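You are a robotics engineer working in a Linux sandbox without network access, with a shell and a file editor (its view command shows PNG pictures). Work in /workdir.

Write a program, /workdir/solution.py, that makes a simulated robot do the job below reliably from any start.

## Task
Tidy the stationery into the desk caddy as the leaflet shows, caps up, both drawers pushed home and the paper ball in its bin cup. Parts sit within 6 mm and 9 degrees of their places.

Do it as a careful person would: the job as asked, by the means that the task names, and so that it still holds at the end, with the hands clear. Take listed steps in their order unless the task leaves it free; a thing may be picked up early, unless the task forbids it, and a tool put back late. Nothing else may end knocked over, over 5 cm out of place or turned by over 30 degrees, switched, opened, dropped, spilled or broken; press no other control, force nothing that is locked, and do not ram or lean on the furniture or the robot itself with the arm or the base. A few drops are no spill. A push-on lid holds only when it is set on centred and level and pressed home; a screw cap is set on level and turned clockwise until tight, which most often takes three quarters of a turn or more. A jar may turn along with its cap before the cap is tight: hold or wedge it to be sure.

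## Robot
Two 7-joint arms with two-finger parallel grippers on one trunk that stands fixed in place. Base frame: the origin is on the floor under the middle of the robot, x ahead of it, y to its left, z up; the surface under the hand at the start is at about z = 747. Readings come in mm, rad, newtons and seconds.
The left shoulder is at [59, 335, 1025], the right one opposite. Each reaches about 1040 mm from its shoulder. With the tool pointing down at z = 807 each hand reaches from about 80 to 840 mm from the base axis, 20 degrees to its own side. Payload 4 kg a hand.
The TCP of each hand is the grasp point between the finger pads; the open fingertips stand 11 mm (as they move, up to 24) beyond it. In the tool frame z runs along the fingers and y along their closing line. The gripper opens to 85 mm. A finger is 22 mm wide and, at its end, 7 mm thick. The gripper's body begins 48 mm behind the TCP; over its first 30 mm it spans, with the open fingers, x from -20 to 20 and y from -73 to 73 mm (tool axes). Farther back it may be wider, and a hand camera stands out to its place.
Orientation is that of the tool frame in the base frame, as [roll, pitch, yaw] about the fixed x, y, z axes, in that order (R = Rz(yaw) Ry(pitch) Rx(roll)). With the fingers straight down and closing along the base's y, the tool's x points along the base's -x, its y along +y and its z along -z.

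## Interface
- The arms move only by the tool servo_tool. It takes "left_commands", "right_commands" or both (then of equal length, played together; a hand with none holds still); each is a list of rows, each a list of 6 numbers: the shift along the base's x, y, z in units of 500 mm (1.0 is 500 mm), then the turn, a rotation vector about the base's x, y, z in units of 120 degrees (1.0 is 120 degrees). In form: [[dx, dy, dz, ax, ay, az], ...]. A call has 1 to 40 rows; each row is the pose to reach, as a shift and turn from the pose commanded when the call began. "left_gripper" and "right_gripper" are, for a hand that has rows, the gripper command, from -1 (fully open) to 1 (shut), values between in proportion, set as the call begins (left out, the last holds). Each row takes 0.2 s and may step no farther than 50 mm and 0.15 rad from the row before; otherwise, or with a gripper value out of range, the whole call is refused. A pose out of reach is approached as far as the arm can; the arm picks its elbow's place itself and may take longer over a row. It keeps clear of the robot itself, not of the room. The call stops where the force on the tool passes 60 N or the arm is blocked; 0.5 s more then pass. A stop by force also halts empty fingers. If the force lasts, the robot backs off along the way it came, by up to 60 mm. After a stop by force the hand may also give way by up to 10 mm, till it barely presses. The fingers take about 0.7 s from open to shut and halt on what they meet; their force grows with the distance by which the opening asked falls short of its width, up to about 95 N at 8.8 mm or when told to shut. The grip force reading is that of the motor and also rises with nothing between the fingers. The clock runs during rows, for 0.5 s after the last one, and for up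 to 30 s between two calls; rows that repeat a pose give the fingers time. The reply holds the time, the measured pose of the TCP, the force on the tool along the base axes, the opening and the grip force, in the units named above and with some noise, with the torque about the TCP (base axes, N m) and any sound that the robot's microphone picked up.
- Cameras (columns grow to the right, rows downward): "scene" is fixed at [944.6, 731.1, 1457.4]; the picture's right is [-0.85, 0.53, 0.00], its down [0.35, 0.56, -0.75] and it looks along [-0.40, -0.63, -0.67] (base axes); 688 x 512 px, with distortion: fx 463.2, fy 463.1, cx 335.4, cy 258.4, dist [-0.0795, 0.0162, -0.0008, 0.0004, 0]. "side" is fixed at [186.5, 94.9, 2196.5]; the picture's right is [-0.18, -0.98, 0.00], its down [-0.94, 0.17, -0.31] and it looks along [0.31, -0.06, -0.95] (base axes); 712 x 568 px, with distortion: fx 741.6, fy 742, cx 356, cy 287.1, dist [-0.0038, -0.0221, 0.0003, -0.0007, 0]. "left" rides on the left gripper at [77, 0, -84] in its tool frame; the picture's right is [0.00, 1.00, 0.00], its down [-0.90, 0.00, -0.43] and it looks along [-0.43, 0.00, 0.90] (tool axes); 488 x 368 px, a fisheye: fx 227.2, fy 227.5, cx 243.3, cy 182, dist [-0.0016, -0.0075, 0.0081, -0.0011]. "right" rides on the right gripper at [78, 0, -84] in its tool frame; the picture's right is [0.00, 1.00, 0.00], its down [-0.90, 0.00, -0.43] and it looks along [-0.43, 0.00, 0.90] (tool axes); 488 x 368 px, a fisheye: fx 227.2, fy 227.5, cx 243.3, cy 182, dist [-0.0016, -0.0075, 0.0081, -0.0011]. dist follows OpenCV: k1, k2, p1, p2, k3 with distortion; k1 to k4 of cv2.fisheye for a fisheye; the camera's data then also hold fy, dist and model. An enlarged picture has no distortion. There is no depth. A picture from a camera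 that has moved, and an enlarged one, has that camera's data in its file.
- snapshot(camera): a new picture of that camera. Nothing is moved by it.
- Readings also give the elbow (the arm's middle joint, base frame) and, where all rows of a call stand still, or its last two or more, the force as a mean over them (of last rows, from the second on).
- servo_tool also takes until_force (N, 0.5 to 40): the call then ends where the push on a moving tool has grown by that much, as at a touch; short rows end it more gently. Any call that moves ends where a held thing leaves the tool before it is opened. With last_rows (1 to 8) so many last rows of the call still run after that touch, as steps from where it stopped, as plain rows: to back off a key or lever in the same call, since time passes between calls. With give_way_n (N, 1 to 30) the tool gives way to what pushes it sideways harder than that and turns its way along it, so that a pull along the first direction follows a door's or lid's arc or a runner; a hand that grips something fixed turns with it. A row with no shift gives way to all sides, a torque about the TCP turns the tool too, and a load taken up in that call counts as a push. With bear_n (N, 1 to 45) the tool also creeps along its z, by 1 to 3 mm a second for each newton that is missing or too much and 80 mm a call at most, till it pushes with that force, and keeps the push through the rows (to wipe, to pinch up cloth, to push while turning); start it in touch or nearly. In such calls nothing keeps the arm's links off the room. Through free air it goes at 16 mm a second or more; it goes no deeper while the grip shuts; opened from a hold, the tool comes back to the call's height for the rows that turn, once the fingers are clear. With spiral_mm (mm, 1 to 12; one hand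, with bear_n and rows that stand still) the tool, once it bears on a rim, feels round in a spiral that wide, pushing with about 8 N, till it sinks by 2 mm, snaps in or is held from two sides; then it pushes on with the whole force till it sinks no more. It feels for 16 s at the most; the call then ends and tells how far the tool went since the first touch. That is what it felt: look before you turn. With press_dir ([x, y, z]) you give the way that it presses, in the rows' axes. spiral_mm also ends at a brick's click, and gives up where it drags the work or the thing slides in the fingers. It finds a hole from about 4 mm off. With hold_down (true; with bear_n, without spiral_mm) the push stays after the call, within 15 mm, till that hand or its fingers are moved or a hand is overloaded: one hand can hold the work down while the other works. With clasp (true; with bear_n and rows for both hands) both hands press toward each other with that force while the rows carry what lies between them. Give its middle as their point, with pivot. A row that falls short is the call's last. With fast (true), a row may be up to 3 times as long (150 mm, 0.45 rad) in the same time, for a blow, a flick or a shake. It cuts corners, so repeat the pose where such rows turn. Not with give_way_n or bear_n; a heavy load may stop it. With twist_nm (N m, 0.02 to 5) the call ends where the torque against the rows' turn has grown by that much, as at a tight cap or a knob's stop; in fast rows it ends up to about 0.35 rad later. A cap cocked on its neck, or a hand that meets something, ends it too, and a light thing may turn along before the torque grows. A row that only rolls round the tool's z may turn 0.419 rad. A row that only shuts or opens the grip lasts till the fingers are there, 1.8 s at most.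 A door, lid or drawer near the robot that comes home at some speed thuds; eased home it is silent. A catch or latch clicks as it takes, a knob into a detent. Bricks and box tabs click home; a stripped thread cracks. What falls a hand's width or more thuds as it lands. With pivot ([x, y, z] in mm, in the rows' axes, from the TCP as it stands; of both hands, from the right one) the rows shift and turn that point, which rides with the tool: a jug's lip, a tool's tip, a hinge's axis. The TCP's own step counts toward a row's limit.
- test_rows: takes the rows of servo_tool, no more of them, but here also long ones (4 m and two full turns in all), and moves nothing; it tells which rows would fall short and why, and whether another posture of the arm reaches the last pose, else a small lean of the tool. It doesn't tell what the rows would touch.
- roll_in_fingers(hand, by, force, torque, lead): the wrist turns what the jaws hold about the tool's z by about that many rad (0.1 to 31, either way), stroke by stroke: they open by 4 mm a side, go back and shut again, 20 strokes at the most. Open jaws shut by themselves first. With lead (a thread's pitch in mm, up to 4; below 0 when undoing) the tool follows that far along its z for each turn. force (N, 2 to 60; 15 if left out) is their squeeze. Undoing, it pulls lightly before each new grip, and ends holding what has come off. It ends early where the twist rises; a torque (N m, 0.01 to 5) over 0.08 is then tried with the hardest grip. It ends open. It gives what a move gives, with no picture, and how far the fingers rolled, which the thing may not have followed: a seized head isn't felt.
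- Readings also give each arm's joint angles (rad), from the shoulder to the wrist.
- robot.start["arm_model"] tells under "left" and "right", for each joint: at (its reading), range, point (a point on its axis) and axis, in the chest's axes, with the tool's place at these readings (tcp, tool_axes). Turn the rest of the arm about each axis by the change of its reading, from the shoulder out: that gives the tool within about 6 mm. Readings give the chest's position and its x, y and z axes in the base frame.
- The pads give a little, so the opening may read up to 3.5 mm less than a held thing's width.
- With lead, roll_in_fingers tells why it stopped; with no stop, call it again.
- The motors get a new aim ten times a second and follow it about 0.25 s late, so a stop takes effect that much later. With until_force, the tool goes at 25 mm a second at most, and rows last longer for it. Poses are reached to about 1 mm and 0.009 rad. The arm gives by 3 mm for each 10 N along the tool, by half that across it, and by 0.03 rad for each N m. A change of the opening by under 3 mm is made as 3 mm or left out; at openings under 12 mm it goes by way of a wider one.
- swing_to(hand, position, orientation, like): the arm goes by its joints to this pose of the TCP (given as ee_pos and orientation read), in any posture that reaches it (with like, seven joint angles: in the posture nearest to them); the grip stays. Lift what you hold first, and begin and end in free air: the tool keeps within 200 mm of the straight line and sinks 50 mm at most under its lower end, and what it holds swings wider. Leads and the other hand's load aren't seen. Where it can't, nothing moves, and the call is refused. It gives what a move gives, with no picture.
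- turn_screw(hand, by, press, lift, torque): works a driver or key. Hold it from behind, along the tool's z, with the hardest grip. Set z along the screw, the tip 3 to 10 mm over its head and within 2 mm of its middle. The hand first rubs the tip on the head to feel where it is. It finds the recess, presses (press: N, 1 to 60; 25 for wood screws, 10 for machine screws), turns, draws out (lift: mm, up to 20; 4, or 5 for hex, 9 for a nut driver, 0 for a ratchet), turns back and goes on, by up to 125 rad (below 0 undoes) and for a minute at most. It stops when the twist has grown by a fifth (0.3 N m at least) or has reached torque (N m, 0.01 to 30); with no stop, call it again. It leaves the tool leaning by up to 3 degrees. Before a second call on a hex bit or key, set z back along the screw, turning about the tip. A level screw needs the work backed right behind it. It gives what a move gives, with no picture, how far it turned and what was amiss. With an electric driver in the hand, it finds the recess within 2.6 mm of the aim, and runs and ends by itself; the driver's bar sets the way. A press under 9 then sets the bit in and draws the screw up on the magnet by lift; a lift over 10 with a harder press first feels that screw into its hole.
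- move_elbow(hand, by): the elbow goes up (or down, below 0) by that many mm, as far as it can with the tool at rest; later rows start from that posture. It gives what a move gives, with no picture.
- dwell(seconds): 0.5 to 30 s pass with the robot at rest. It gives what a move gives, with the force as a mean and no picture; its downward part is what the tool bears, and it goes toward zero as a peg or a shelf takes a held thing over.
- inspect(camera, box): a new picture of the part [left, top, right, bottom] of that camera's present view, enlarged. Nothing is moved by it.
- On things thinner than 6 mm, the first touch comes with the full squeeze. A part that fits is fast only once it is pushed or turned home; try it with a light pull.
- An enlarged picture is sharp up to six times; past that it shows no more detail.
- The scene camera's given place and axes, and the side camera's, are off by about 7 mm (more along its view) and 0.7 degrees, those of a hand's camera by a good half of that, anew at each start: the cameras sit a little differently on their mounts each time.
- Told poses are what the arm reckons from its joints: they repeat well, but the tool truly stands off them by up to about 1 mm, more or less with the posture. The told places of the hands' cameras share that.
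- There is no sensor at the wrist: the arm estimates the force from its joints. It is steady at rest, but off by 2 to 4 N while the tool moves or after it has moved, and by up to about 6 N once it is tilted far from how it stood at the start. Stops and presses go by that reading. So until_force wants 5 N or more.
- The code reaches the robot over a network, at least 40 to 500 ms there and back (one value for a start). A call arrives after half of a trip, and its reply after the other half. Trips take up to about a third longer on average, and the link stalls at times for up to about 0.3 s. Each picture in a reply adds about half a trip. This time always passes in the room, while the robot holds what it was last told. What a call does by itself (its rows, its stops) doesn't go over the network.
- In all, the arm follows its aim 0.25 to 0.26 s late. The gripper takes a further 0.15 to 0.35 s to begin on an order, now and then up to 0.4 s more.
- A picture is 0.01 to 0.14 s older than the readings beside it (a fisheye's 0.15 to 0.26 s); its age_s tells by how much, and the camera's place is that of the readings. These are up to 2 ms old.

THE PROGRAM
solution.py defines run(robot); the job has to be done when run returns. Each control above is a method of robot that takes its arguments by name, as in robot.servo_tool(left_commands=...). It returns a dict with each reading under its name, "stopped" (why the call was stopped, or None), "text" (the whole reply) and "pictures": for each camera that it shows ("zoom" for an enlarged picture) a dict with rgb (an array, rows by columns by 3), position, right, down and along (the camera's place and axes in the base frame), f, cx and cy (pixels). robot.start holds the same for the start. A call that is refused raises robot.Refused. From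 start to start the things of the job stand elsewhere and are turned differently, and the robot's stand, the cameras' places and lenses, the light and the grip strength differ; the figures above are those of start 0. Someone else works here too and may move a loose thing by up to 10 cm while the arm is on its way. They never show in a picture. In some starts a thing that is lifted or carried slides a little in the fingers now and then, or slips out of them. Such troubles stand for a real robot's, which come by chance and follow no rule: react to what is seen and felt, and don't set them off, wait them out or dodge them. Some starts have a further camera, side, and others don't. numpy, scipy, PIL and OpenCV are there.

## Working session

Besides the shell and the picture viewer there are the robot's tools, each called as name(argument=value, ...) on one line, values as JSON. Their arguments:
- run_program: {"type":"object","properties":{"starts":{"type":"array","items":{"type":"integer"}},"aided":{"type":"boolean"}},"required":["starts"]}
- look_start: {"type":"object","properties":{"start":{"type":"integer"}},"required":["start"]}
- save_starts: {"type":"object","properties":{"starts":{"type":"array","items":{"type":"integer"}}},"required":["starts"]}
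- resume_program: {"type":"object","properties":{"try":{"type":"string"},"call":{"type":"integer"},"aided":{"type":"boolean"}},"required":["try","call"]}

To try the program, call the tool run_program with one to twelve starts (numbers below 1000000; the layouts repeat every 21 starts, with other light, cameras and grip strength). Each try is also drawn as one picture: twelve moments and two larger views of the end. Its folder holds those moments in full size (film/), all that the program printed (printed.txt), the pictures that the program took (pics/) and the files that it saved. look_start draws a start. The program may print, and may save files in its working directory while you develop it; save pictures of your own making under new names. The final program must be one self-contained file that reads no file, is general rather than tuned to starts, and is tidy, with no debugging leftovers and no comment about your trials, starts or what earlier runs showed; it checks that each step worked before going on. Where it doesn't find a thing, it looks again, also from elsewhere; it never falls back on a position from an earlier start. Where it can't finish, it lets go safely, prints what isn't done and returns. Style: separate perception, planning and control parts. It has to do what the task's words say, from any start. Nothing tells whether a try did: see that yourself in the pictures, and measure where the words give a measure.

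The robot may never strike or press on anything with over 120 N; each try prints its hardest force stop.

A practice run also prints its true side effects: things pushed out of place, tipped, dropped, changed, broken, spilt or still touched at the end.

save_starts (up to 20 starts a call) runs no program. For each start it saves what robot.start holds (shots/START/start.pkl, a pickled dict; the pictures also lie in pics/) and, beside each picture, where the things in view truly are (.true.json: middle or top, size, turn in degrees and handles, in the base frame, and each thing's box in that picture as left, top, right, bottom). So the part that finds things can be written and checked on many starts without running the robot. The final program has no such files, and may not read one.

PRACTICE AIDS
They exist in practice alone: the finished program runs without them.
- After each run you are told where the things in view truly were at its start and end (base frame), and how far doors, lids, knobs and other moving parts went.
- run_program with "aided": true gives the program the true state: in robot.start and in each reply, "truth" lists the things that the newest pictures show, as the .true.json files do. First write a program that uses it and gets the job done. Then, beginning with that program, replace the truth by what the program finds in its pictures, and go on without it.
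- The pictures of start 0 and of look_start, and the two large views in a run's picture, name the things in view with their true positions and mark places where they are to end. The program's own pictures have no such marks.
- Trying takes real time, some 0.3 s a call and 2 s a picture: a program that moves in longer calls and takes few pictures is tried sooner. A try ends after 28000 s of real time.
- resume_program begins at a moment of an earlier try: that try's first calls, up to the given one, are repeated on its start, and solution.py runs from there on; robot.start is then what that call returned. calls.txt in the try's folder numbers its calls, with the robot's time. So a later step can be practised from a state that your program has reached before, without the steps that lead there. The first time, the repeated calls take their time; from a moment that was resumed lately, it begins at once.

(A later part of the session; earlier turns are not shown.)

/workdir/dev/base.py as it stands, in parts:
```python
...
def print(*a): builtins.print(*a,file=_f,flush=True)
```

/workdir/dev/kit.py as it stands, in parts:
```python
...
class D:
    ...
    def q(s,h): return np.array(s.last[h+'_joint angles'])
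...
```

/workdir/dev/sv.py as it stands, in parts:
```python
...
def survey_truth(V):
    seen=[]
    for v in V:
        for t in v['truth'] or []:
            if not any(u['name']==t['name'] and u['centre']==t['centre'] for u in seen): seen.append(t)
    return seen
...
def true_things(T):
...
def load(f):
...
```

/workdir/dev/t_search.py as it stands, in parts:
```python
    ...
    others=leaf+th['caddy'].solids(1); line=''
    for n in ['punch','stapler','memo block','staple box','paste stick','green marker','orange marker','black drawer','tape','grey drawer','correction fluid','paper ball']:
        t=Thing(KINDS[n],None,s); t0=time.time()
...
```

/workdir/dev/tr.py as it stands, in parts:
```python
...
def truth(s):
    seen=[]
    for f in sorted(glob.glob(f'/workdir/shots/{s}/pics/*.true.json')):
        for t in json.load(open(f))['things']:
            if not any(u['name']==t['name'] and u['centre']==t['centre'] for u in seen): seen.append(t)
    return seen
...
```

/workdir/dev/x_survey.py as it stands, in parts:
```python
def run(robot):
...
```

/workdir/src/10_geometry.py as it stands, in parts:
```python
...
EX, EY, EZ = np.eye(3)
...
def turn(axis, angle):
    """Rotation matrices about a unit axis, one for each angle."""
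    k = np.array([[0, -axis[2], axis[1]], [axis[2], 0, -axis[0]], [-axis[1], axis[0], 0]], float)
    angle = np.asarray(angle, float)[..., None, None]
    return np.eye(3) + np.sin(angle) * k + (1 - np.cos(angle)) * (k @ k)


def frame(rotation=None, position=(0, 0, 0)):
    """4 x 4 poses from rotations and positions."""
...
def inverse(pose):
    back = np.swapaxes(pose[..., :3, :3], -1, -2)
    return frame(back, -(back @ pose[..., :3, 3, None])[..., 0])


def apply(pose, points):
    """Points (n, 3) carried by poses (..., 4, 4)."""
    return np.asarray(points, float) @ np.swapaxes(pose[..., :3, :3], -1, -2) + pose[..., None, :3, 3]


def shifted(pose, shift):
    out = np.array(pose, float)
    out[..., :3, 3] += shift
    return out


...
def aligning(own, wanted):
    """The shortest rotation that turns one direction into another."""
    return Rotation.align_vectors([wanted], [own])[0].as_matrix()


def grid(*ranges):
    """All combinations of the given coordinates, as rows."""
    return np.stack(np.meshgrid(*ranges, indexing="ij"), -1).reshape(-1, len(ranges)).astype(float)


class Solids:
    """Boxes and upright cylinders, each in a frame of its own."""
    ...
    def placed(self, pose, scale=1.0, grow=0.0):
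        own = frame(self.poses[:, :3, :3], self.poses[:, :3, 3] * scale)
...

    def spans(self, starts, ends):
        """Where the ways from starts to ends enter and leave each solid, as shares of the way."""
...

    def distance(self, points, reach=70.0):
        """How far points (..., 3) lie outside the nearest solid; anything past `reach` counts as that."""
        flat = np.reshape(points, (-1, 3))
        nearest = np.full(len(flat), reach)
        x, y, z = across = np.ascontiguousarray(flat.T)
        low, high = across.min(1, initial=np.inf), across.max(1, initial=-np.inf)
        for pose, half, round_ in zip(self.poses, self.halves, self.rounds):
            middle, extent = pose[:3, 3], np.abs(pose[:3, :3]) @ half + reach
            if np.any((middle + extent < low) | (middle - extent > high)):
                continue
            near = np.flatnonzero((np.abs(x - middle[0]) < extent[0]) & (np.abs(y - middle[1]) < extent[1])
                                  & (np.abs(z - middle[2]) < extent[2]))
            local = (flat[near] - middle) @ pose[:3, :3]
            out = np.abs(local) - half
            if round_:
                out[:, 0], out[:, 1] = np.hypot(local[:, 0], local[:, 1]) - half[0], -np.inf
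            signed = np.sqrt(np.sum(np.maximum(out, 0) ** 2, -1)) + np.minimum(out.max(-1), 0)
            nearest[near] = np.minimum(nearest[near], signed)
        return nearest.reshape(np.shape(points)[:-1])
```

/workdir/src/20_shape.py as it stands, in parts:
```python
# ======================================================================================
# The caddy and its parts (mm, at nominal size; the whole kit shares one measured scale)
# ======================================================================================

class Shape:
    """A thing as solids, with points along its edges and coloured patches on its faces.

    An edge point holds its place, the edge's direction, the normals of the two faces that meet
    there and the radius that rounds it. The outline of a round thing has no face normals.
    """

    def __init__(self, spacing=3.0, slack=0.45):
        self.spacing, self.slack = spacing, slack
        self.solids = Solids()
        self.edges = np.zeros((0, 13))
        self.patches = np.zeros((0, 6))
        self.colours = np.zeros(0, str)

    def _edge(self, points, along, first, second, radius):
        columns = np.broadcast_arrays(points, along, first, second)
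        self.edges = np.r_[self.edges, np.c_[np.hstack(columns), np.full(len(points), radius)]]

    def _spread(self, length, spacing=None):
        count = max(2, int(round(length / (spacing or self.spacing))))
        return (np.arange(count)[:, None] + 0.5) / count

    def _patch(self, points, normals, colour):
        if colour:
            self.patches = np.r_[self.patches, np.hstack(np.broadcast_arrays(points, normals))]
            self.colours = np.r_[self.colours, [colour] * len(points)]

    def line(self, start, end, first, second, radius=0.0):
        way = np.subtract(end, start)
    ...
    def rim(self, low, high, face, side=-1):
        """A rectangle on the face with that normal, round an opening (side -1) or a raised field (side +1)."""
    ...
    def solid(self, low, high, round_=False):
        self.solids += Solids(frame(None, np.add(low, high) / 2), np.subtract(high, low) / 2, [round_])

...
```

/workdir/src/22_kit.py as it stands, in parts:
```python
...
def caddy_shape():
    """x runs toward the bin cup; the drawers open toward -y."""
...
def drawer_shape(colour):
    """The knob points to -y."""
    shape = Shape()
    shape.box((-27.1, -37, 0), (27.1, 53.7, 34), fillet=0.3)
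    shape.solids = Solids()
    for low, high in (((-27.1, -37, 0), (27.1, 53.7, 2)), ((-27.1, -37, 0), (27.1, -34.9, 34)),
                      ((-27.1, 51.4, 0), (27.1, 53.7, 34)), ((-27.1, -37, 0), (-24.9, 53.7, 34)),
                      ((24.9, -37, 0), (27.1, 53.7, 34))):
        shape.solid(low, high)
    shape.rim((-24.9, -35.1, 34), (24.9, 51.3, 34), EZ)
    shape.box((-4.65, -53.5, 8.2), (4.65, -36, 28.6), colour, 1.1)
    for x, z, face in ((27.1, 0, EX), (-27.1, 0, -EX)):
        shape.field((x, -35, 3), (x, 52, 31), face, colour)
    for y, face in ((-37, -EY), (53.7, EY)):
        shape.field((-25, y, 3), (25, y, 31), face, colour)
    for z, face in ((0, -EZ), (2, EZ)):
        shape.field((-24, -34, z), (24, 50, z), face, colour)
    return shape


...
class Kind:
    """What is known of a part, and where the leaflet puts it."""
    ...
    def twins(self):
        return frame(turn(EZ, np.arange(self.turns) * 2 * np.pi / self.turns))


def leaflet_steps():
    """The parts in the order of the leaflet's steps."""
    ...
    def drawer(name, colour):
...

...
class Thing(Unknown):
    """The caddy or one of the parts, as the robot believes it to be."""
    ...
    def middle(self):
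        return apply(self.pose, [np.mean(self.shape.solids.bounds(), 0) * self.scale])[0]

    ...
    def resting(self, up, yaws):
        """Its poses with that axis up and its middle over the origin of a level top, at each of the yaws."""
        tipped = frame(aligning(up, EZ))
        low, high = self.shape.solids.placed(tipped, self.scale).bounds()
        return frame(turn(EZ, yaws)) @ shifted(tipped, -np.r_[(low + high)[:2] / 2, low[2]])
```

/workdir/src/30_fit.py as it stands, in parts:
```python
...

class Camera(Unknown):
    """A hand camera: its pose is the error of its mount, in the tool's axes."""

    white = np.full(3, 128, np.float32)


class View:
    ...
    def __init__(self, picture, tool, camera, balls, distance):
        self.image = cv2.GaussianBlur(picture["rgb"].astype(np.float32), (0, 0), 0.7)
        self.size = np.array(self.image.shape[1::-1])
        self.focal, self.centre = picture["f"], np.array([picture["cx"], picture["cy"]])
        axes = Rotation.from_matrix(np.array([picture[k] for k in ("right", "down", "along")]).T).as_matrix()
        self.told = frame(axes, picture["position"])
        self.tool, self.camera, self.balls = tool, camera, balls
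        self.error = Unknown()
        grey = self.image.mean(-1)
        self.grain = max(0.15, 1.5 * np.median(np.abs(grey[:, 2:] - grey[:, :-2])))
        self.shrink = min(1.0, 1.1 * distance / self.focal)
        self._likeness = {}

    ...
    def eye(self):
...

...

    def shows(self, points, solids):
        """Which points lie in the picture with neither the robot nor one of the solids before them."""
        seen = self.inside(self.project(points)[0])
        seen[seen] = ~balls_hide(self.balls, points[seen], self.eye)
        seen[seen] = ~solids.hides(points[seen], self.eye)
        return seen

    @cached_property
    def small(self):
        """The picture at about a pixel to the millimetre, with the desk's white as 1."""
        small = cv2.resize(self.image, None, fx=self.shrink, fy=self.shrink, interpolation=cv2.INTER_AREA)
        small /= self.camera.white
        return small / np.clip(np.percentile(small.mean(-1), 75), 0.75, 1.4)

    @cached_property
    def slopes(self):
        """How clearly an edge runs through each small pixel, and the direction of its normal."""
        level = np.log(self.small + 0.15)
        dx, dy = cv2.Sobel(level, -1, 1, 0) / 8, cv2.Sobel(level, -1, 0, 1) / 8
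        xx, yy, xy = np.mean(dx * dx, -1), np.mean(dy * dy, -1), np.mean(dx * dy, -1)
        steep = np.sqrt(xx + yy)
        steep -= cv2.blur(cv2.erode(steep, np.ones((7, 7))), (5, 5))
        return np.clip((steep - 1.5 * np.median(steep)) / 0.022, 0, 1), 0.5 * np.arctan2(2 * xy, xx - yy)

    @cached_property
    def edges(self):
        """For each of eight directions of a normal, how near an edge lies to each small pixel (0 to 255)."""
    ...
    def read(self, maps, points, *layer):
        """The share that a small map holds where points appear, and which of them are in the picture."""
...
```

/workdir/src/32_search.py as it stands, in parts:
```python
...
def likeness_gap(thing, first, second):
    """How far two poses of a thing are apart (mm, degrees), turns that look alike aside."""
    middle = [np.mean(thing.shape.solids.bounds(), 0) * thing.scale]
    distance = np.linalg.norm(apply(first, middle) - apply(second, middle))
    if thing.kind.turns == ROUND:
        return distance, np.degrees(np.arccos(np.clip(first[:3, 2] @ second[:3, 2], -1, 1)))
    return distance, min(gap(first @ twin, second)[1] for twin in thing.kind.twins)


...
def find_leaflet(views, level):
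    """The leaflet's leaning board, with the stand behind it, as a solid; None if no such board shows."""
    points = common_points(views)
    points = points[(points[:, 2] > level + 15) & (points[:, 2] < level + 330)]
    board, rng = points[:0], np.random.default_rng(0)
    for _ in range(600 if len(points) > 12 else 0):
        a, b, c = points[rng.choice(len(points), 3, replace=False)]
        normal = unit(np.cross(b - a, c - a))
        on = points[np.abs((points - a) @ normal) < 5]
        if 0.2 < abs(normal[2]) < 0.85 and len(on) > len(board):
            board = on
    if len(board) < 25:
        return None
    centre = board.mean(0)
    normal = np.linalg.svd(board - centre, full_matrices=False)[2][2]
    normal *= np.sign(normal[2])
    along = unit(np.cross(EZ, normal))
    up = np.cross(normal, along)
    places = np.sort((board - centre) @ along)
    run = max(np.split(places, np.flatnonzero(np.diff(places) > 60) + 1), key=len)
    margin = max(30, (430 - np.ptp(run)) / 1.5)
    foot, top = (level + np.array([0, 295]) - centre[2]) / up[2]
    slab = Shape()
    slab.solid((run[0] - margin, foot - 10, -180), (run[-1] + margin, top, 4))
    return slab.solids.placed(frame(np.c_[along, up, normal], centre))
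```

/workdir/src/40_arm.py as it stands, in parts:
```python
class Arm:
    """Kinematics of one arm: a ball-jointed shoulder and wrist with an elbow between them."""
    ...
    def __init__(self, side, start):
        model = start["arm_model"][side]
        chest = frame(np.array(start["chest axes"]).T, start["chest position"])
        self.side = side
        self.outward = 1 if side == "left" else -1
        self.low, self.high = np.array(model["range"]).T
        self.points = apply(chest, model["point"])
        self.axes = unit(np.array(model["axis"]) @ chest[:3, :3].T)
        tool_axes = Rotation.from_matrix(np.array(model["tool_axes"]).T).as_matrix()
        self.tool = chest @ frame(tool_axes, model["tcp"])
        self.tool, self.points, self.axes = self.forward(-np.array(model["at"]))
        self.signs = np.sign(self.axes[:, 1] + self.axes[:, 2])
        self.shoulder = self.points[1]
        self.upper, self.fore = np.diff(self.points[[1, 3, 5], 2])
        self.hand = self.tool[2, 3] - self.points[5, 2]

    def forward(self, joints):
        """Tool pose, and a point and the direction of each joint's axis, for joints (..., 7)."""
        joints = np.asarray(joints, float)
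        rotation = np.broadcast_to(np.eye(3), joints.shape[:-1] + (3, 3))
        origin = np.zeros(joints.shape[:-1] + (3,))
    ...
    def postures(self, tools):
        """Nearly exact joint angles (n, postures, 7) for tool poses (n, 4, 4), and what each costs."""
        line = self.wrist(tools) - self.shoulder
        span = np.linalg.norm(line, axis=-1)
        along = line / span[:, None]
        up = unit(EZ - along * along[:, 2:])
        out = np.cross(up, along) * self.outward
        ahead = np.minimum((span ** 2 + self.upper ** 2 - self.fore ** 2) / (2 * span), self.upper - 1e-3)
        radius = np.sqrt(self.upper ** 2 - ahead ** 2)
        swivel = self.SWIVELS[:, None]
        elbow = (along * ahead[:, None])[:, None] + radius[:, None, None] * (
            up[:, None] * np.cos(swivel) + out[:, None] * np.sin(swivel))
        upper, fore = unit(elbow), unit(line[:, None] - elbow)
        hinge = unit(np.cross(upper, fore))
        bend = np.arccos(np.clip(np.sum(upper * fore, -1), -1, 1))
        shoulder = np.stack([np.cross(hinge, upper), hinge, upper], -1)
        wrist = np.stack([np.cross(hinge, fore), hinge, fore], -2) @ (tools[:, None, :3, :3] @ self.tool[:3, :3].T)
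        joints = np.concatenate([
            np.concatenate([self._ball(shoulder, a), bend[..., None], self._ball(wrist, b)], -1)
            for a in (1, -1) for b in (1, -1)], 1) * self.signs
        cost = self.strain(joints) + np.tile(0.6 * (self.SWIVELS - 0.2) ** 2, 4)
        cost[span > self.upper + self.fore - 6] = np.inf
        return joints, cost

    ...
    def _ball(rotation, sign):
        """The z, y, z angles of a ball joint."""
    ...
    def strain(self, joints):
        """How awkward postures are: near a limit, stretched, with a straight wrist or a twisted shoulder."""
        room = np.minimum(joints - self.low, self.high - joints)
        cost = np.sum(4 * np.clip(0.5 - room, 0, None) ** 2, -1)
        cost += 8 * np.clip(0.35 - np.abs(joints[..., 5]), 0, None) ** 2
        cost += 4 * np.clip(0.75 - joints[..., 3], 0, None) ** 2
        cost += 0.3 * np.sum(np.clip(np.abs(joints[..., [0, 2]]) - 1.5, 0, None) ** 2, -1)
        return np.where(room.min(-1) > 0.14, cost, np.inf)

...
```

```bash
cd /workdir
python3 - <<'E'
s=open('src/10_geometry.py').read()
old=s[s.index("    def distance(self"):]
new='''    def clearance(self, balls, most=30.0):
        """How far balls (..., 4) stay from the nearest solid; anything past `most` counts as that."""
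        flat = np.reshape(balls, (-1, 4))
        nearest = np.full(len(flat), float(most))
        x, y, z, radius = np.ascontiguousarray(flat.T)
        reach = radius + most
        lows, highs = (x - reach, y - reach, z - reach), (x + reach, y + reach, z + reach)
        least, greatest = np.min(lows, 1, initial=np.inf), np.max(highs, 1, initial=-np.inf)
        extents = np.sum(np.abs(self.poses[:, :3, :3]) * self.halves[:, None], -1)
        low, high = self.poses[:, :3, 3] - extents, self.poses[:, :3, 3] + extents
        for i in np.flatnonzero(np.all((high > least) & (low < greatest), 1)):
            near = np.flatnonzero((lows[2] < high[i, 2]) & (lows[1] < high[i, 1]) & (highs[1] > low[i, 1]))
            near = near[(lows[0][near] < high[i, 0]) & (highs[0][near] > low[i, 0])]
            local = (flat[near, :3] - self.poses[i, :3, 3]) @ self.poses[i, :3, :3]
            u, v, w = (np.abs(local) - self.halves[i]).T
            if self.rounds[i]:
                u, v = np.hypot(local[:, 0], local[:, 1]) - self.halves[i, 0], -np.inf
            outside = np.sqrt(np.maximum(u, 0) ** 2 + np.maximum(v, 0) ** 2 + np.maximum(w, 0) ** 2)
            inside = np.minimum(np.maximum(np.maximum(u, v), w), 0)
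            nearest[near] = np.minimum(nearest[near], outside + inside - radius[near])
        return nearest.reshape(np.shape(balls)[:-1])


def block(low, high, round_=False):
    """One solid between two corners."""
    return Solids(frame(None, np.add(low, high) / 2), np.subtract(high, low) / 2, [round_])


def as_balls(points, radius=0.0):
    return np.concatenate([points, np.broadcast_to(radius, np.shape(points)[:-1])[..., None]], -1)


def carried(poses, balls):
    """Balls (..., n, 4) carried by poses (..., 4, 4)."""
    return as_balls(apply(poses, balls[..., :3]), balls[..., 3])
'''
s=s.replace(old,new)
open('src/10_geometry.py','w').write(s)

s=open('src/20_shape.py').read()
s=s.replace("        self.solids += Solids(frame(None, np.add(low, high) / 2), np.subtract(high, low) / 2, [round_])","        self.solids += block(low, high, round_)")
s=s.replace('''    def _edge(self''','''    @cached_property
    def centre(self):
        return np.mean(self.solids.bounds(), 0)

    @cached_property
    def skin(self):
        """Points spread over the solids, to tell what the thing would touch."""
        low, high = self.solids.bounds()
        points = grid(*(np.linspace(a, b, 2 * int((b - a) / 22) + 3) for a, b in zip(low, high)))
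        return points[np.abs(self.solids.clearance(as_balls(points)) + 1) < 3]

    def _edge(self''',1)
open('src/20_shape.py','w').write(s)

s=open('src/22_kit.py').read()
s=s.replace('''    shape.rim((-24.9, -35.1, 34)''','''    shape.centre = np.array([0, 8.35, 17])
    shape.rim((-24.9, -35.1, 34)''')
s=s.replace("apply(self.pose, [np.mean(self.shape.solids.bounds(), 0) * self.scale])[0]","apply(self.pose, [self.shape.centre * self.scale])[0]")
s=s.replace('''        low, high = self.shape.solids.placed(tipped, self.scale).bounds()
        return frame(turn(EZ, yaws)) @ shifted(tipped, -np.r_[(low + high)[:2] / 2, low[2]])
''','''        bottom = self.shape.solids.placed(tipped, self.scale).bounds()[0][2]
        middle = apply(tipped, [self.shape.centre * self.scale])[0]
        return frame(turn(EZ, yaws)) @ shifted(tipped, -np.r_[middle[:2], bottom])

    def skin(self, pose):
        return carried(pose, as_balls(self.shape.skin * self.scale, 1.0))
''')
s+='''

class Desk:
    """All that the robot believes about the desk."""

    def __init__(self):
        self.level = 750.0
        self.caddy = Thing(Kind("caddy", caddy_shape()))
        self.steps = [[Thing(kind) for kind in step] for step in leaflet_steps()]
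        self.parts = [part for step in self.steps for part in step]
        self.leaflet = Solids()
        self.unseen = block((640, -1500, 0), (2000, 1500, self.level + 300)) + block(
            (200, -1500, 0), (2000, 1500, self.level + 120))
        self.ground = np.zeros((0, 2))     # points that are known to lie over the desk's top

    def solids(self, *without, grow=0.0):
        things = [thing for thing in [self.caddy, *self.parts] if thing.known and thing not in without]
        return sum((thing.solids(grow) for thing in things), self.leaflet)

    def obstacles(self, *without):
        return self.solids(*without) + self.unseen

    def seat(self, part, out=0.0):
        """Where the part belongs, or so far out of there."""
        kind, scale = part.kind, self.caddy.scale
        return self.caddy.pose @ frame(kind.seat[:3, :3], kind.seat[:3, 3] * scale + out * kind.way)

    def way(self, part):
        return self.caddy.pose[:3, :3] @ part.kind.way

    def fence(self):
        """Keeps the hands over the part of the desk where the things lie; the room beyond isn't known."""
        things = [thing for thing in [self.caddy, *self.parts] if thing.known]
        self.ground = np.r_[self.ground, [thing.middle[:2] for thing in things]]
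        low, high, top = self.ground.min(0), self.ground.max(0), self.level + 420
        far = max(high[0] + 130, self.caddy.middle[0] + 290, 930)
        self.unseen = (block((far, -1500, 0), (2000, 1500, top)) + block((-500, -1500, 0), (170, 1500, top - 200))
                       + block((0, -1500, 0), (2000, min(low[1] - 210, -560), top))
                       + block((0, max(high[1] + 300, 620), 0), (2000, 1500, top)))
'''
open('src/22_kit.py','w').write(s)

s=open('src/32_search.py').read()
s=s.replace("middle = [np.mean(thing.shape.solids.bounds(), 0) * thing.scale]","middle = [thing.shape.centre * thing.scale]")
s=s.replace('''    slab = Shape()
    slab.solid((run[0] - margin, foot - 10, -180), (run[-1] + margin, top, 4))
    return slab.solids.placed(''','''    slab = block((run[0] - margin, foot - 10, -180), (run[-1] + margin, top, 4))
    return slab.placed(''')
open('src/32_search.py','w').write(s)

s=open('src/40_arm.py').read()
s='''# ======================================================================================
# Planning
# ======================================================================================

def fingertip(width):
    """How far the fingertips stand beyond the TCP at an opening."""
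    return 57.5 * np.sqrt(1 - ((np.asarray(width) / 2 - 5.7) / 57.5) ** 2) - 33.0


# Balls (x, y, z, radius) of a finger, from the middle of its pad's end, and of the hand, in the tool's frame.
FINGER = np.r_[as_balls(grid((-10.5, 10.5), (0.5, 7), [-0.5]), 0.5),
               as_balls(grid((-7.25, 0, 7.25), [3.75], np.arange(-3.75, -35, -7.5)), 3.75),
               as_balls(grid([0], [7.5], (-13, -23, -33)), 7), as_balls(grid((-6, 6), [12], [-44]), 11)]
HAND = np.array([(0, 0, -69, 22), (0, -22, -90, 23), (0, 22, -90, 23), (-41, 0, -93, 21), (-41, 0, -112, 21),
                 (0, 0, -122, 42), (0, 0, -160, 42), (0, 0, -200, 44), (48, 0, -116, 20), (58, -26, -157, 33),
                 (58, 26, -157, 33), (0, 0, -250, 54), (78, 0, -99, 26), (0, 0, -309, 66)], float)
LOWEST = [0, 2, -2, -1]


def hand_balls(width):
    """Balls (..., n, 4) that cover a hand at the given openings, in the tool's frame."""
    width = np.minimum(width, 85.0)[..., None, None]
    pad = width / 2 * np.array([0, 1, 0, 0]) + fingertip(width) * np.array([0, 0, 1, 0])
    knuckle, hinge = pad + (0, 17, -53, 16), (0, 46, -79, 17) + width * np.array([0, 0.156, 0, 0])
    links = [knuckle + share * (hinge - knuckle) for share in (0, 0.33, 0.67, 1)]
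    struts = [(1 - share) * (pad + (x, 9, -46, 9)) + share * np.array([x, 14, -58, 10])
              for x in (-11, 11) for share in (0, 0.5)]
    finger = np.concatenate([pad + FINGER, *links, *struts], -2)
    return np.concatenate([finger, finger * (1, -1, 1, 1), np.broadcast_to(HAND, width.shape[:-2] + HAND.shape)], -2)


'''+s
s=s.replace('''        joints = np.concatenate([
            np.concatenate([self._ball(shoulder, a), bend[..., None], self._ball(wrist, b)], -1)
            for a in (1, -1) for b in (1, -1)], 1) * self.signs
        cost = self.strain(joints) + np.tile(0.6 * (self.SWIVELS - 0.2) ** 2, 4)
''','''        inner = np.concatenate([self._ball(shoulder, 1), bend[..., None]], -1)
        joints = np.concatenate([np.concatenate([inner, self._ball(wrist, b)], -1) for b in (1, -1)], 1) * self.signs
        cost = self.strain(joints) + np.tile(0.6 * (self.SWIVELS - 0.2) ** 2, 2)
''')
s=s.replace("joints[..., [0, 2]]) - 1.5","joints[..., [0, 2, 4]]) - 1.5")
s=s.replace('''        self.hand = self.tool[2, 3] - self.points[5, 2]
''','''        self.hand = self.tool[2, 3] - self.points[5, 2]
        self.reach = self.upper + self.fore - 6
        picture = start["pictures"][side]
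        tool = frame(Rotation.from_euler("xyz", start[side + "_orientation"]).as_matrix(), start[side + "_ee_pos"])
        self.camera = inverse(tool) @ camera_pose(picture)
''')
s=s.replace("cost[span > self.upper + self.fore - 6]","cost[span > self.reach]")
s+='''
    def link_balls(self, joints):
        """The tool's pose and balls over the forearm and the outer half of the upper arm."""
        tool, points, _ = self.forward(joints)
        shoulder, elbow, wrist = (points[..., i:i + 1, :] for i in (1, 3, 5))
        shares = np.linspace(0, 0.8, 5)[:, None]
        return tool, as_balls(np.concatenate([elbow + 0.7 * shares[1:] * (shoulder - elbow),
                                              elbow + shares * (wrist - elbow)], -2), 64.0)

    def balls(self, joints, load):
        """Balls over the whole arm; `load` are those that ride with the tool."""
        tool, links = self.link_balls(joints)
        return np.concatenate([carried(tool, load), links], -2)

    def solids(self, joints, width):
        """The arm as a few coarse solids, for the other arm to keep clear of."""
        tool, points, _ = self.forward(joints)
        half = width / 2 + 9
        solids = (block((-11, -half, -25), (11, half, fingertip(width))) + block((-20, -72, -100), (20, 72, -25))
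                  + block((-55, -50, -185), (96, 50, -82)) + block((-52, -52, -360), (52, 52, -185), True)).placed(tool)
        for start, end in ((points[1], points[3]), (points[3], points[5])):
            link = block((-58, -58, -50), (58, 58, np.linalg.norm(end - start) + 50), True)
            solids += link.placed(frame(aligning(EZ, end - start), start))
        return solids
'''
open('src/40_arm.py','w').write(s)

s=open('src/30_fit.py').read()
s=s.replace('''        axes = Rotation.from_matrix(np.array([picture[k] for k in ("right", "down", "along")]).T).as_matrix()
        self.told = frame(axes, picture["position"])
''','''        self.told = camera_pose(picture)
''')
s=s.replace('''class Camera(Unknown):''','''def camera_pose(picture):
    axes = np.array([picture[axis] for axis in ("right", "down", "along")]).T
    return frame(Rotation.from_matrix(axes).as_matrix(), picture["position"])


class Camera(Unknown):''')
open('src/30_fit.py','w').write(s)
E
cat > src/42_grips.py <<'E'
GAP = 5.0          # between a pad and the part while the fingers come and go
BACK_OFF = 55.0    # of the open hand along its fingers, before and after a grip


@dataclass
class Grips:
    """Ways to hold a part: the tool's poses in the part's frame, the widths held and what each costs."""
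    tools: np.ndarray
    widths: np.ndarray
    costs: np.ndarray

    def __add__(self, other):
        return Grips(np.r_[self.tools, other.tools], np.r_[self.widths, other.widths], np.r_[self.costs, other.costs])


def pinch_grips(part, axis, low, high):
    """Tool pose, width and cost of each sound grip that closes along an axis on the part between two corners."""
    solids, centre = part.shape.solids.placed(np.eye(4), part.scale), part.shape.centre * part.scale
    corners = np.array(solids.bounds())
    low, high = np.maximum(corners[0], np.multiply(low, part.scale)), np.minimum(corners[1], np.multiply(high, part.scale))
    points = grid(*([0] if along else np.linspace(a + 0.4, b - 0.4, int((b - a) / 1.6) + 2)
                    for a, b, along in zip(low, high, axis)))
    first, last = low @ axis, high @ axis
    enter, leave = np.clip(solids.spans(points + first * axis, points + last * axis), 0, 1) * (last - first) + first
    near, far = np.where(enter < leave, enter, np.inf).min(0), np.where(enter < leave, leave, -np.inf).max(0)
    points, near, far = points[near < far], near[near < far], far[near < far]
    for forward in turn(axis, np.radians(np.arange(0, 360, 15))) @ np.roll(axis, 1):
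        side = np.cross(axis, forward)
        u, v = points @ side, points @ forward
        moving = np.abs(forward) > 0.1
        limit = np.where(forward > 0, corners[1], -corners[0])[moving] - 2.0 - 11 * np.abs(side[moving])
        count = int(max(np.ptp(u) - 14, 0) / 9) // 2 * 2 + 1
        for across in (u.min() + u.max()) / 2 + np.linspace(-1, 1, count) * (count > 1) * (np.ptp(u) / 2 - 6):
            strip = np.abs(u - across) < 11
            deepest = np.min((limit - across * (side * np.sign(forward))[moving]) / np.abs(forward[moving]))
            for tip in np.unique(np.minimum(v[strip].min() + np.array([11, 16, 24, 36]), deepest)):
                under = strip & (v < tip) & (v > tip - 37)
                if under.sum() < 8:
                    continue
                left, right = near[under].min(), far[under].max()
                touch = points[under & (near < left + 0.4) & (far > right - 0.4)]
                if len(touch) < 10 or not 8 < right - left < 66:
                    continue
                bearing = touch.mean(0)
                spread = np.sqrt(np.sum(np.var(touch, 0)))
                lever = np.linalg.norm(np.cross(centre - bearing, axis))
                margin = min(tip - bearing @ forward, 13 - abs(bearing @ side - across))
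                cost = (1.5 + 0.05 * lever) / spread + 0.25 * max(6 - margin, 0)
                position = across * side + (tip - fingertip(right - left)) * forward + (left + right) / 2 * axis
                yield frame(np.c_[side, axis, forward], position), right - left, cost


def all_grips(part):
    """The grips on a part with which nothing but the pads touches it, with the camera on either side."""
    found = [grip for axis, box in part.kind.pinches for grip in pinch_grips(part, axis, *box) if grip[2] < 1.8]
    tools, widths, costs = (np.array(column) for column in zip(*found))
    both = Grips(tools, widths, costs) + Grips(tools @ frame(turn(EZ, np.pi)), widths, costs)
    solids = part.shape.solids.placed(np.eye(4), part.scale)
    free = solids.clearance(carried(both.tools, hand_balls(both.widths + 3)), 2).min(-1) > 0.9
    free &= solids.clearance(carried(both.tools, hand_balls(both.widths + 2 * GAP)), 2).min(-1) > 0.9
    return Grips(both.tools[free], both.widths[free], both.costs[free])


def pushes(drawer):
    """Tool poses, in a drawer's frame, at which the shut fingers just touch the end of its knob."""
    solids = drawer.shape.solids.placed(np.eye(4), drawer.scale)
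    angles = np.radians(grid(np.arange(0, 360, 30), (0, 15, 30, 45, 60), np.arange(0, 360, 30)))
    angles = angles[(angles[:, 1] > 0) | (angles[:, 0] == 0)]
    axes = Rotation.from_euler("ZYZ", angles).as_matrix() @ turn(EX, np.pi)
    axes = axes[axes[:, 1, 2] > -0.1]
    tools = frame(axes, np.array([0, -90, 16]) * drawer.scale - (fingertip(0) - 6) * axes[:, :, 2])
    balls = hand_balls(0.0)
    for _ in range(8):
        clearances = solids.clearance(carried(tools, balls))
        tools = shifted(tools, clearances.min(-1)[:, None] * EY)
    touching = np.take_along_axis(carried(tools, balls), clearances.argmin(-1)[:, None, None], 1)[:, 0]
    return tools[(clearances.min(-1) < 0.2) & (np.abs(touching[:, 0]) < 4.5) & (touching[:, 2] < 29)]
E
cat > src/44_plan.py <<'E'
@dataclass
class Stop:
    """A pose at which a part is taken up or let go, with the offsets by which it leaves there."""
    pose: np.ndarray
    cost: float = 0.0
    out: float = None     # in the caddy: how far short of its seat
    lane: np.ndarray = None


@dataclass
class Reach:
    """One hand at one stop."""
    stop: Stop
    side: str
    tool: np.ndarray
    width: float


class Planner:
    """Finds how to get a part to a goal, by way of the desk where one grip can't do it."""

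    REGRIP = 2.5

    def __init__(self, arms, desk):
        self.arms, self.desk = arms, desk
        self._grips = {}

    def grips(self, part):
        if part not in self._grips:
            self._grips[part] = all_grips(part)
        return self._grips[part]

    def seats(self, part):
        """The stops in the caddy. A drawer may be let go part way in, the ball above the cup's floor."""
        outs = {"grey drawer": (3, 36), "black drawer": (3, 36), "paper ball": (40, 55, 70)}.get(part.kind.name, (0,))
        return [Stop(self.desk.seat(part, out), 0.02 * out, out) for out in outs]

    def spots(self, part, solids, count=12):
        """Free places on the desk that both hands reach well, spread apart."""
        hull = cv2.convexHull(self.desk.ground.astype(np.float32))
        points = grid(np.arange(380, 720, 20), np.arange(-480, 481, 20), [self.desk.level + 15])
        points = points[[cv2.pointPolygonTest(hull, tuple(point[:2]), True) > 0 for point in points]]
        room = solids.clearance(as_balls(points, part.radius), 90)
        costs = 0.008 * (90 - room) + 0.001 * np.linalg.norm(points[:, :2] - (500, 0), axis=1)
        chosen = []
        for i in np.argsort(costs):
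            if room[i] > 4 and len(chosen) < count and all(np.linalg.norm(points[i] - points[j]) > 75 for j in chosen):
                chosen.append(i)
        return points[chosen] - 15 * EZ, costs[chosen]

    def rests(self, part, solids):
        """The stops at which a part may be set down on the desk."""
        kind, stops = part.kind, []
        spots, costs = self.spots(part, solids)
        level = kind.way[2] == 0 and part.pose[2, 2] > 0.9
        for rank, up in enumerate(kind.ups[:1 if level else kind.steady]):
            count = 12 // min(kind.turns, 12) if abs(up[2]) else 12
            for pose in part.resting(up, np.arange(count) * np.pi / 6):
                stops += [Stop(shifted(pose, spot), cost + 0.3 * (rank > 0)) for spot, cost in zip(spots, costs)]
        return stops

    def lane(self, part, stop, ignored=()):
        """The offsets along which a part leaves a stop for free air; None if something stands in that way."""
        desk, corners = self.desk, [np.zeros(3)]
        if stop.out is not None:
            corners.append(desk.way(part) * (part.kind.depth * part.scale - stop.out + 14))
        around, skin = desk.obstacles(part, *ignored), part.skin(stop.pose)
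        for rise in range(0 if corners[-1][2] else 45, 150, 15):
            top = corners[-1] + rise * EZ
            if around.clearance(skin + np.r_[top, 0]).min() > 10:
                break
        lane = np.array(corners + [top])
        if stop.out is not None:
            swept = skin + as_balls(along(lane, 12))[:, None]
            if desk.solids(part, desk.caddy, *ignored).clearance(swept).min() < (0 if part.kind.way[2] else 5):
                return None
        return lane

    def rate(self, arm, tools, widths, lane, solids, opening=2 * GAP):
        """Postures at the lane's end and their costs, for a hand that works at each of the tool poses."""
        joints, costs = np.zeros((len(tools), 2 * len(arm.SWIVELS), 7)), np.full((len(tools), 2 * len(arm.SWIVELS)), np.inf)
        back = -tools[:, None, :3, 2] * np.linspace(0, BACK_OFF, 4)[:, None] * (opening > 0)
        offsets = np.broadcast_to(along(lane, 18), (len(tools),) + along(lane, 18).shape)
        room, alive = np.full(len(tools), 8.0), np.arange(len(tools))
        for extra, shifts in ((opening, back[:, :1]), (opening, back[:, 1:]), (0, offsets)):
            balls = carried(tools[alive], hand_balls(widths[alive] + extra))[:, None] + as_balls(shifts[alive])[:, :, None]
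            floor = np.min(balls[..., 2] - balls[..., 3], (1, 2), initial=np.inf) - self.desk.level
            room[alive] = np.minimum(room[alive], solids.clearance(balls, 8).min((1, 2), initial=8))
            alive = alive[(room[alive] > 0.8) & (floor > 0.8)]
        if len(alive):
            poses = [shifted(tools[alive], shift) for shift in (back[alive, -1], *lane)]
            found, strains = (np.array(column) for column in zip(*map(arm.postures, poses)))
            strain = strains.max(0) + 0.3 * np.ptp(found, axis=0).max(-1) ** 2
            strain[np.ptp(found, axis=0).max(-1) > 1.1] = np.inf
            strain[solids.clearance(arm.link_balls(found[1])[1], 15).min(-1) < 12] = np.inf
            joints[alive], costs[alive] = found[-1], strain + 1.5 * (1 - room[alive, None] / 8) ** 2
        return joints, costs

    def guess(self, part, grips, stops):
        """A lower bound on the cost of each twin of each grip of each hand at each stop."""
        held = part.kind.twins[:, None] @ grips.tools
        low = carried(held, hand_balls(grips.widths)[:, LOWEST])
        bounds = np.full((len(stops), len(self.arms)) + held.shape[:2], np.inf, np.float32)
        for bound, stop in zip(bounds, stops):
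            down = held[..., :3, 2] @ -stop.pose[2, :3]
            fit_ = down > -0.1
            fit_[fit_] = np.min(low[fit_] @ np.r_[stop.pose[2, :3], -1], -1) + stop.pose[2, 3] > self.desk.level + 0.8
            tools = stop.pose @ held[fit_]
            for row, arm in zip(bound, self.arms.values()):
                span = np.linalg.norm(arm.wrist(tools) - arm.shoulder, axis=-1)
                row[fit_] = np.where(span < arm.reach, 0.8 * (1 - down[fit_]) + (span / arm.reach) ** 12, np.inf)
            yield bound

    def plan(self, part, goals, holding=None, ignored=()):
        """The reaches, in turn taking up and letting go, that bring the part to one of the goals, and their cost.

        `holding` is the side, the tool's pose in the part's frame and the width, if the part is in a hand now.
        """
        grips, solids = self.grips(part), self.desk.obstacles(part, *ignored)
        if holding:
            grips = grips + Grips(holding[1][None], np.array([holding[2]]), np.zeros(1))
        search = Regrips(self, part, grips, solids, ignored)
        start = None if holding else search.add([Stop(part.pose)])[0]
        first = np.full((len(self.arms), len(grips.costs)), 0.0 if start is not None else np.inf)
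        if holding:
            first[list(self.arms).index(holding[0]), -1] = 0
        ends = search.add(goals)
        reaches, cost = search.best(start, first.ravel(), [], ends)
        if cost > self.REGRIP + 3:
            between = search.add(self.rests(part, self.desk.obstacles(part)))
            reaches, cost = search.best(start, first.ravel(), between, ends)
        return reaches, cost


def along(corners, step):
    """Points at most a step apart on the lines through the corners."""
    pieces = [np.linspace(a, b, int(np.linalg.norm(b - a) / step) + 2)[1:] for a, b in zip(corners, corners[1:])]
    return np.concatenate([corners[:1], *pieces])


class Regrips:
    """A cheapest-way search over stops and holds (a hand with a grip) that checks only what it comes to use."""

    def __init__(self, planner, part, grips, solids, ignored):
        self.planner, self.part, self.grips, self.solids, self.ignored = planner, part, grips, solids, ignored
        self.stops = []
        self.costs = np.zeros((0, len(planner.arms) * len(grips.costs)), np.float32)
        self.twins = np.zeros(self.costs.shape, np.int8)     # the best twin, or -1 while unchecked
        self.hold_costs = np.tile(grips.costs, len(planner.arms)).astype(np.float32)
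        self.bounds = []

    def add(self, stops):
        costs = [bound.min(1).ravel() for bound in self.planner.guess(self.part, self.grips, stops)]
        self.costs = np.r_[self.costs, np.reshape(costs, (-1, self.costs.shape[1]))]
        self.twins = np.r_[self.twins, np.full((len(stops), self.costs.shape[1]), -1, np.int8)]
        self.stops += stops
        return list(range(len(self.stops) - len(stops), len(self.stops)))

    def check(self, index, holds):
        """Replaces the guessed costs of some holds at a stop by the true ones."""
        stop, count = self.stops[index], len(self.grips.costs)
        if stop.lane is None:
            stop.lane = self.planner.lane(self.part, stop, self.ignored)
        if stop.lane is None:
            self.costs[index], self.twins[index] = np.inf, 0
            return
        bounds = next(self.planner.guess(self.part, self.grips, [stop]))
        for hand, arm in enumerate(self.planner.arms.values()):
            grips = holds[holds // count == hand] % count
            costs = bounds[hand][:, grips]
            twin, column = np.nonzero(np.isfinite(costs))
            tools = stop.pose @ self.part.kind.twins[twin] @ self.grips.tools[grips[column]]
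            costs[twin, column] += self.planner.rate(arm, tools, self.grips.widths[grips[column]], stop.lane,
                                                     self.solids)[1].min(-1)
            self.costs[index, hand * count + grips] = costs.min(0)
            self.twins[index, hand * count + grips] = costs.argmin(0)

    def cheapest(self, start, first, between, ends):
        """The cheapest chain as things are known: its links (stop, hold, cost of each hold there) and its cost."""
        fixed = np.array([stop.cost for stop in self.stops], np.float32)[:, None]
        so_far = [(first if start is None else self.costs[start]) + self.hold_costs]
        arrivals, middle = [], self.costs[between]
        for _ in range(3 if between else 0):
            arrivals.append((so_far[-1] + middle).min(1, keepdims=True) + fixed[between] + self.planner.REGRIP)
            so_far.append((arrivals[-1] + middle).min(0) + self.hold_costs)
        totals = np.array(so_far)[:, None] + (self.costs[ends] + fixed[ends])
        layer, end, hold = np.unravel_index(totals.argmin(), totals.shape)
        links = [(ends[end], hold, totals[layer, end])]
        for layer in range(layer, 0, -1):
            row = np.argmin(arrivals[layer - 1][:, 0] + middle[:, hold])
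            links.append((between[row], hold, links[-1][2] - so_far[layer] + middle[row] + self.hold_costs))
            hold = np.argmin(so_far[layer - 1] + middle[row])
            links.append((between[row], hold, so_far[layer - 1] + middle[row]))
        if start is not None:
            links.append((start, hold, links[-1][2]))
        return links[::-1], totals.min()

    def best(self, start, first, between, ends):
        for _ in range(400):
            with np.errstate(invalid="ignore"):
                links, cost = self.cheapest(start, first, between, ends)
            unchecked = [link for link in links if self.twins[link[:2]] < 0]
            if not np.isfinite(cost):
                break
            if not unchecked:
                return [self.reach(index, hold) for index, hold, _ in links], float(cost)
            outer = [link for link in unchecked if link[0] not in between]
            for index, hold, merits in outer or unchecked:
                open_ = np.flatnonzero((self.twins[index] < 0) & np.isfinite(merits))
                batch = (300 if outer else 60) // int(np.sqrt(self.part.kind.turns))
                self.check(index, np.union1d(open_[np.argsort(merits[open_])[:batch]], [hold]))
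        return None, np.inf

    def reach(self, index, hold):
        hand, grip = divmod(hold, len(self.grips.costs))
        stop = self.stops[index]
        tool = stop.pose @ self.part.kind.twins[self.twins[index, hold]] @ self.grips.tools[grip]
        return Reach(stop, list(self.planner.arms)[hand], tool, self.grips.widths[grip])
E
cat > dev/t_plan.py <<'E'
exec(open('/workdir/dev/sv.py').read())
from tr import truth
def world(n):
    T=truth(n); st=pickle.load(open(f'/workdir/shots/{n}/start.pkl','rb')); th,Z,s=true_things(T)
    d=Desk(); d.level=Z
    for t in [d.caddy]+d.parts:
        u=th.get(t.kind.name)
        if u is not None: t.pose,t.scale,t.known=u.pose,s,True
    f=f'/workdir/runs/011_start{n+42}/views.pkl'
    L=[t for t in (survey_truth(pickle.load(open(f,'rb'))) if os.path.exists(f) else T) if 'leaflet' in t['name']]
    if L:
        L=L[0]; R=turn(EZ,np.radians(L['yaw'])); w=L['size'][0]/2+20
        d.leaflet=block((-w,-10,-180),(w,340,4)).placed(frame(R@turn(EX,np.radians(60)),np.r_[L['centre'][:2],Z]-R[:,1]*L['size'][1]/2))
    d.fence()
    return d,{h:Arm(h,st) for h in('left','right')}
def desc(r): return f"{r.side[0]}{np.degrees(np.arccos(-r.tool[2,2])):.0f}/w{r.width:.0f}"
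if __name__=='__main__':
  for n in map(int,sys.argv[1:]):
    d,arms=world(n); P=Planner(arms,d); line=f'{n}:'
    for p in d.parts:
        if not p.known: continue
        t=time.time(); G=P.grips(p); t1=time.time()
        R,c=P.plan(p,P.seats(p)); tag=''
        if R is None:
            R,c=P.plan(p,P.seats(p),ignored=[q for q in d.parts if not q.seated]); tag='*'
        if n==0: print(p.kind.name,len(G.costs),round(t1-t,1),np.percentile(G.costs,[0,50]),len(p.shape.skin))
        line+=f" {p.kind.name[:5]}{tag} {c:.1f} "+('>'.join(desc(r) for r in R) if R else '')+f' ({time.time()-t1:.0f}s);'
        p.pose=d.seat(p); p.seated=True
    print(line,flush=True)
E
export OMP_NUM_THREADS=1; time python3 dev/t_plan.py 0 1
```

```text
grey drawer 1258 0.1 [0.15 0.42] 160
black drawer 1258 0.1 [0.15 0.42] 160
staple box 1128 0.1 [0.15 0.32] 90
tape 80 0.0 [0.29 0.92] 90
punch 1834 0.1 [0.2  0.51] 216
memo block 1328 0.1 [0.19 0.42] 258
paste stick 516 0.0 [0.22 0.72] 186
correction fluid 276 0.0 [0.22 0.9 ] 119
stapler 1784 0.1 [0.14 0.39] 146
paper ball 104 0.0 [0.45 0.45] 78
orange marker 530 0.0 [0.23 1.12] 55
green marker 530 0.0 [0.23 1.12] 55
0: grey  1.6 l0/w52>l0/w52 (0s); black* inf  (0s); stapl 1.3 l30/w51>l30/w51 (0s); tape 1.7 l15/w46>l15/w46 (0s); punch 5.5 l0/w46>l90/w46>r30/w53>r30/w53 (1s); memo  2.8 l30/w33>l30/w33 (0s); paste 2.0 r30/w24>r30/w24 (0s); corre 1.0 l0/w13>l0/w13 (0s); stapl 4.4 r45/w20>r45/w20>l30/w20>l30/w20 (0s); paper 2.8 r15/w32>r15/w32 (0s); orang 1.6 r0/w16>r90/w16 (0s); green 1.3 r0/w16>r90/w16 (0s);
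1: grey  1.2 l15/w55>l15/w55 (0s); black* inf  (0s); stapl 1.0 l30/w55>l30/w55 (0s); tape 1.1 l15/w49>l15/w49 (0s); punch 5.1 l15/w48>l75/w48>r30/w57>r30/w57 (0s); memo  1.1 r30/w35>r30/w35 (0s); paste 1.2 r30/w25>r30/w25 (0s); corre 0.8 l0/w14>l0/w14 (0s); stapl 4.3 l30/w21>l60/w21>l30/w21>l30/w21 (0s); paper 2.3 r0/w34>r0/w34 (0s); orang 1.6 r0/w17>r90/w17 (0s); green 1.2 r0/w16>r90/w16 (0s);
real	0m5.826s
user	0m5.440s
sys	0m0.315s
```

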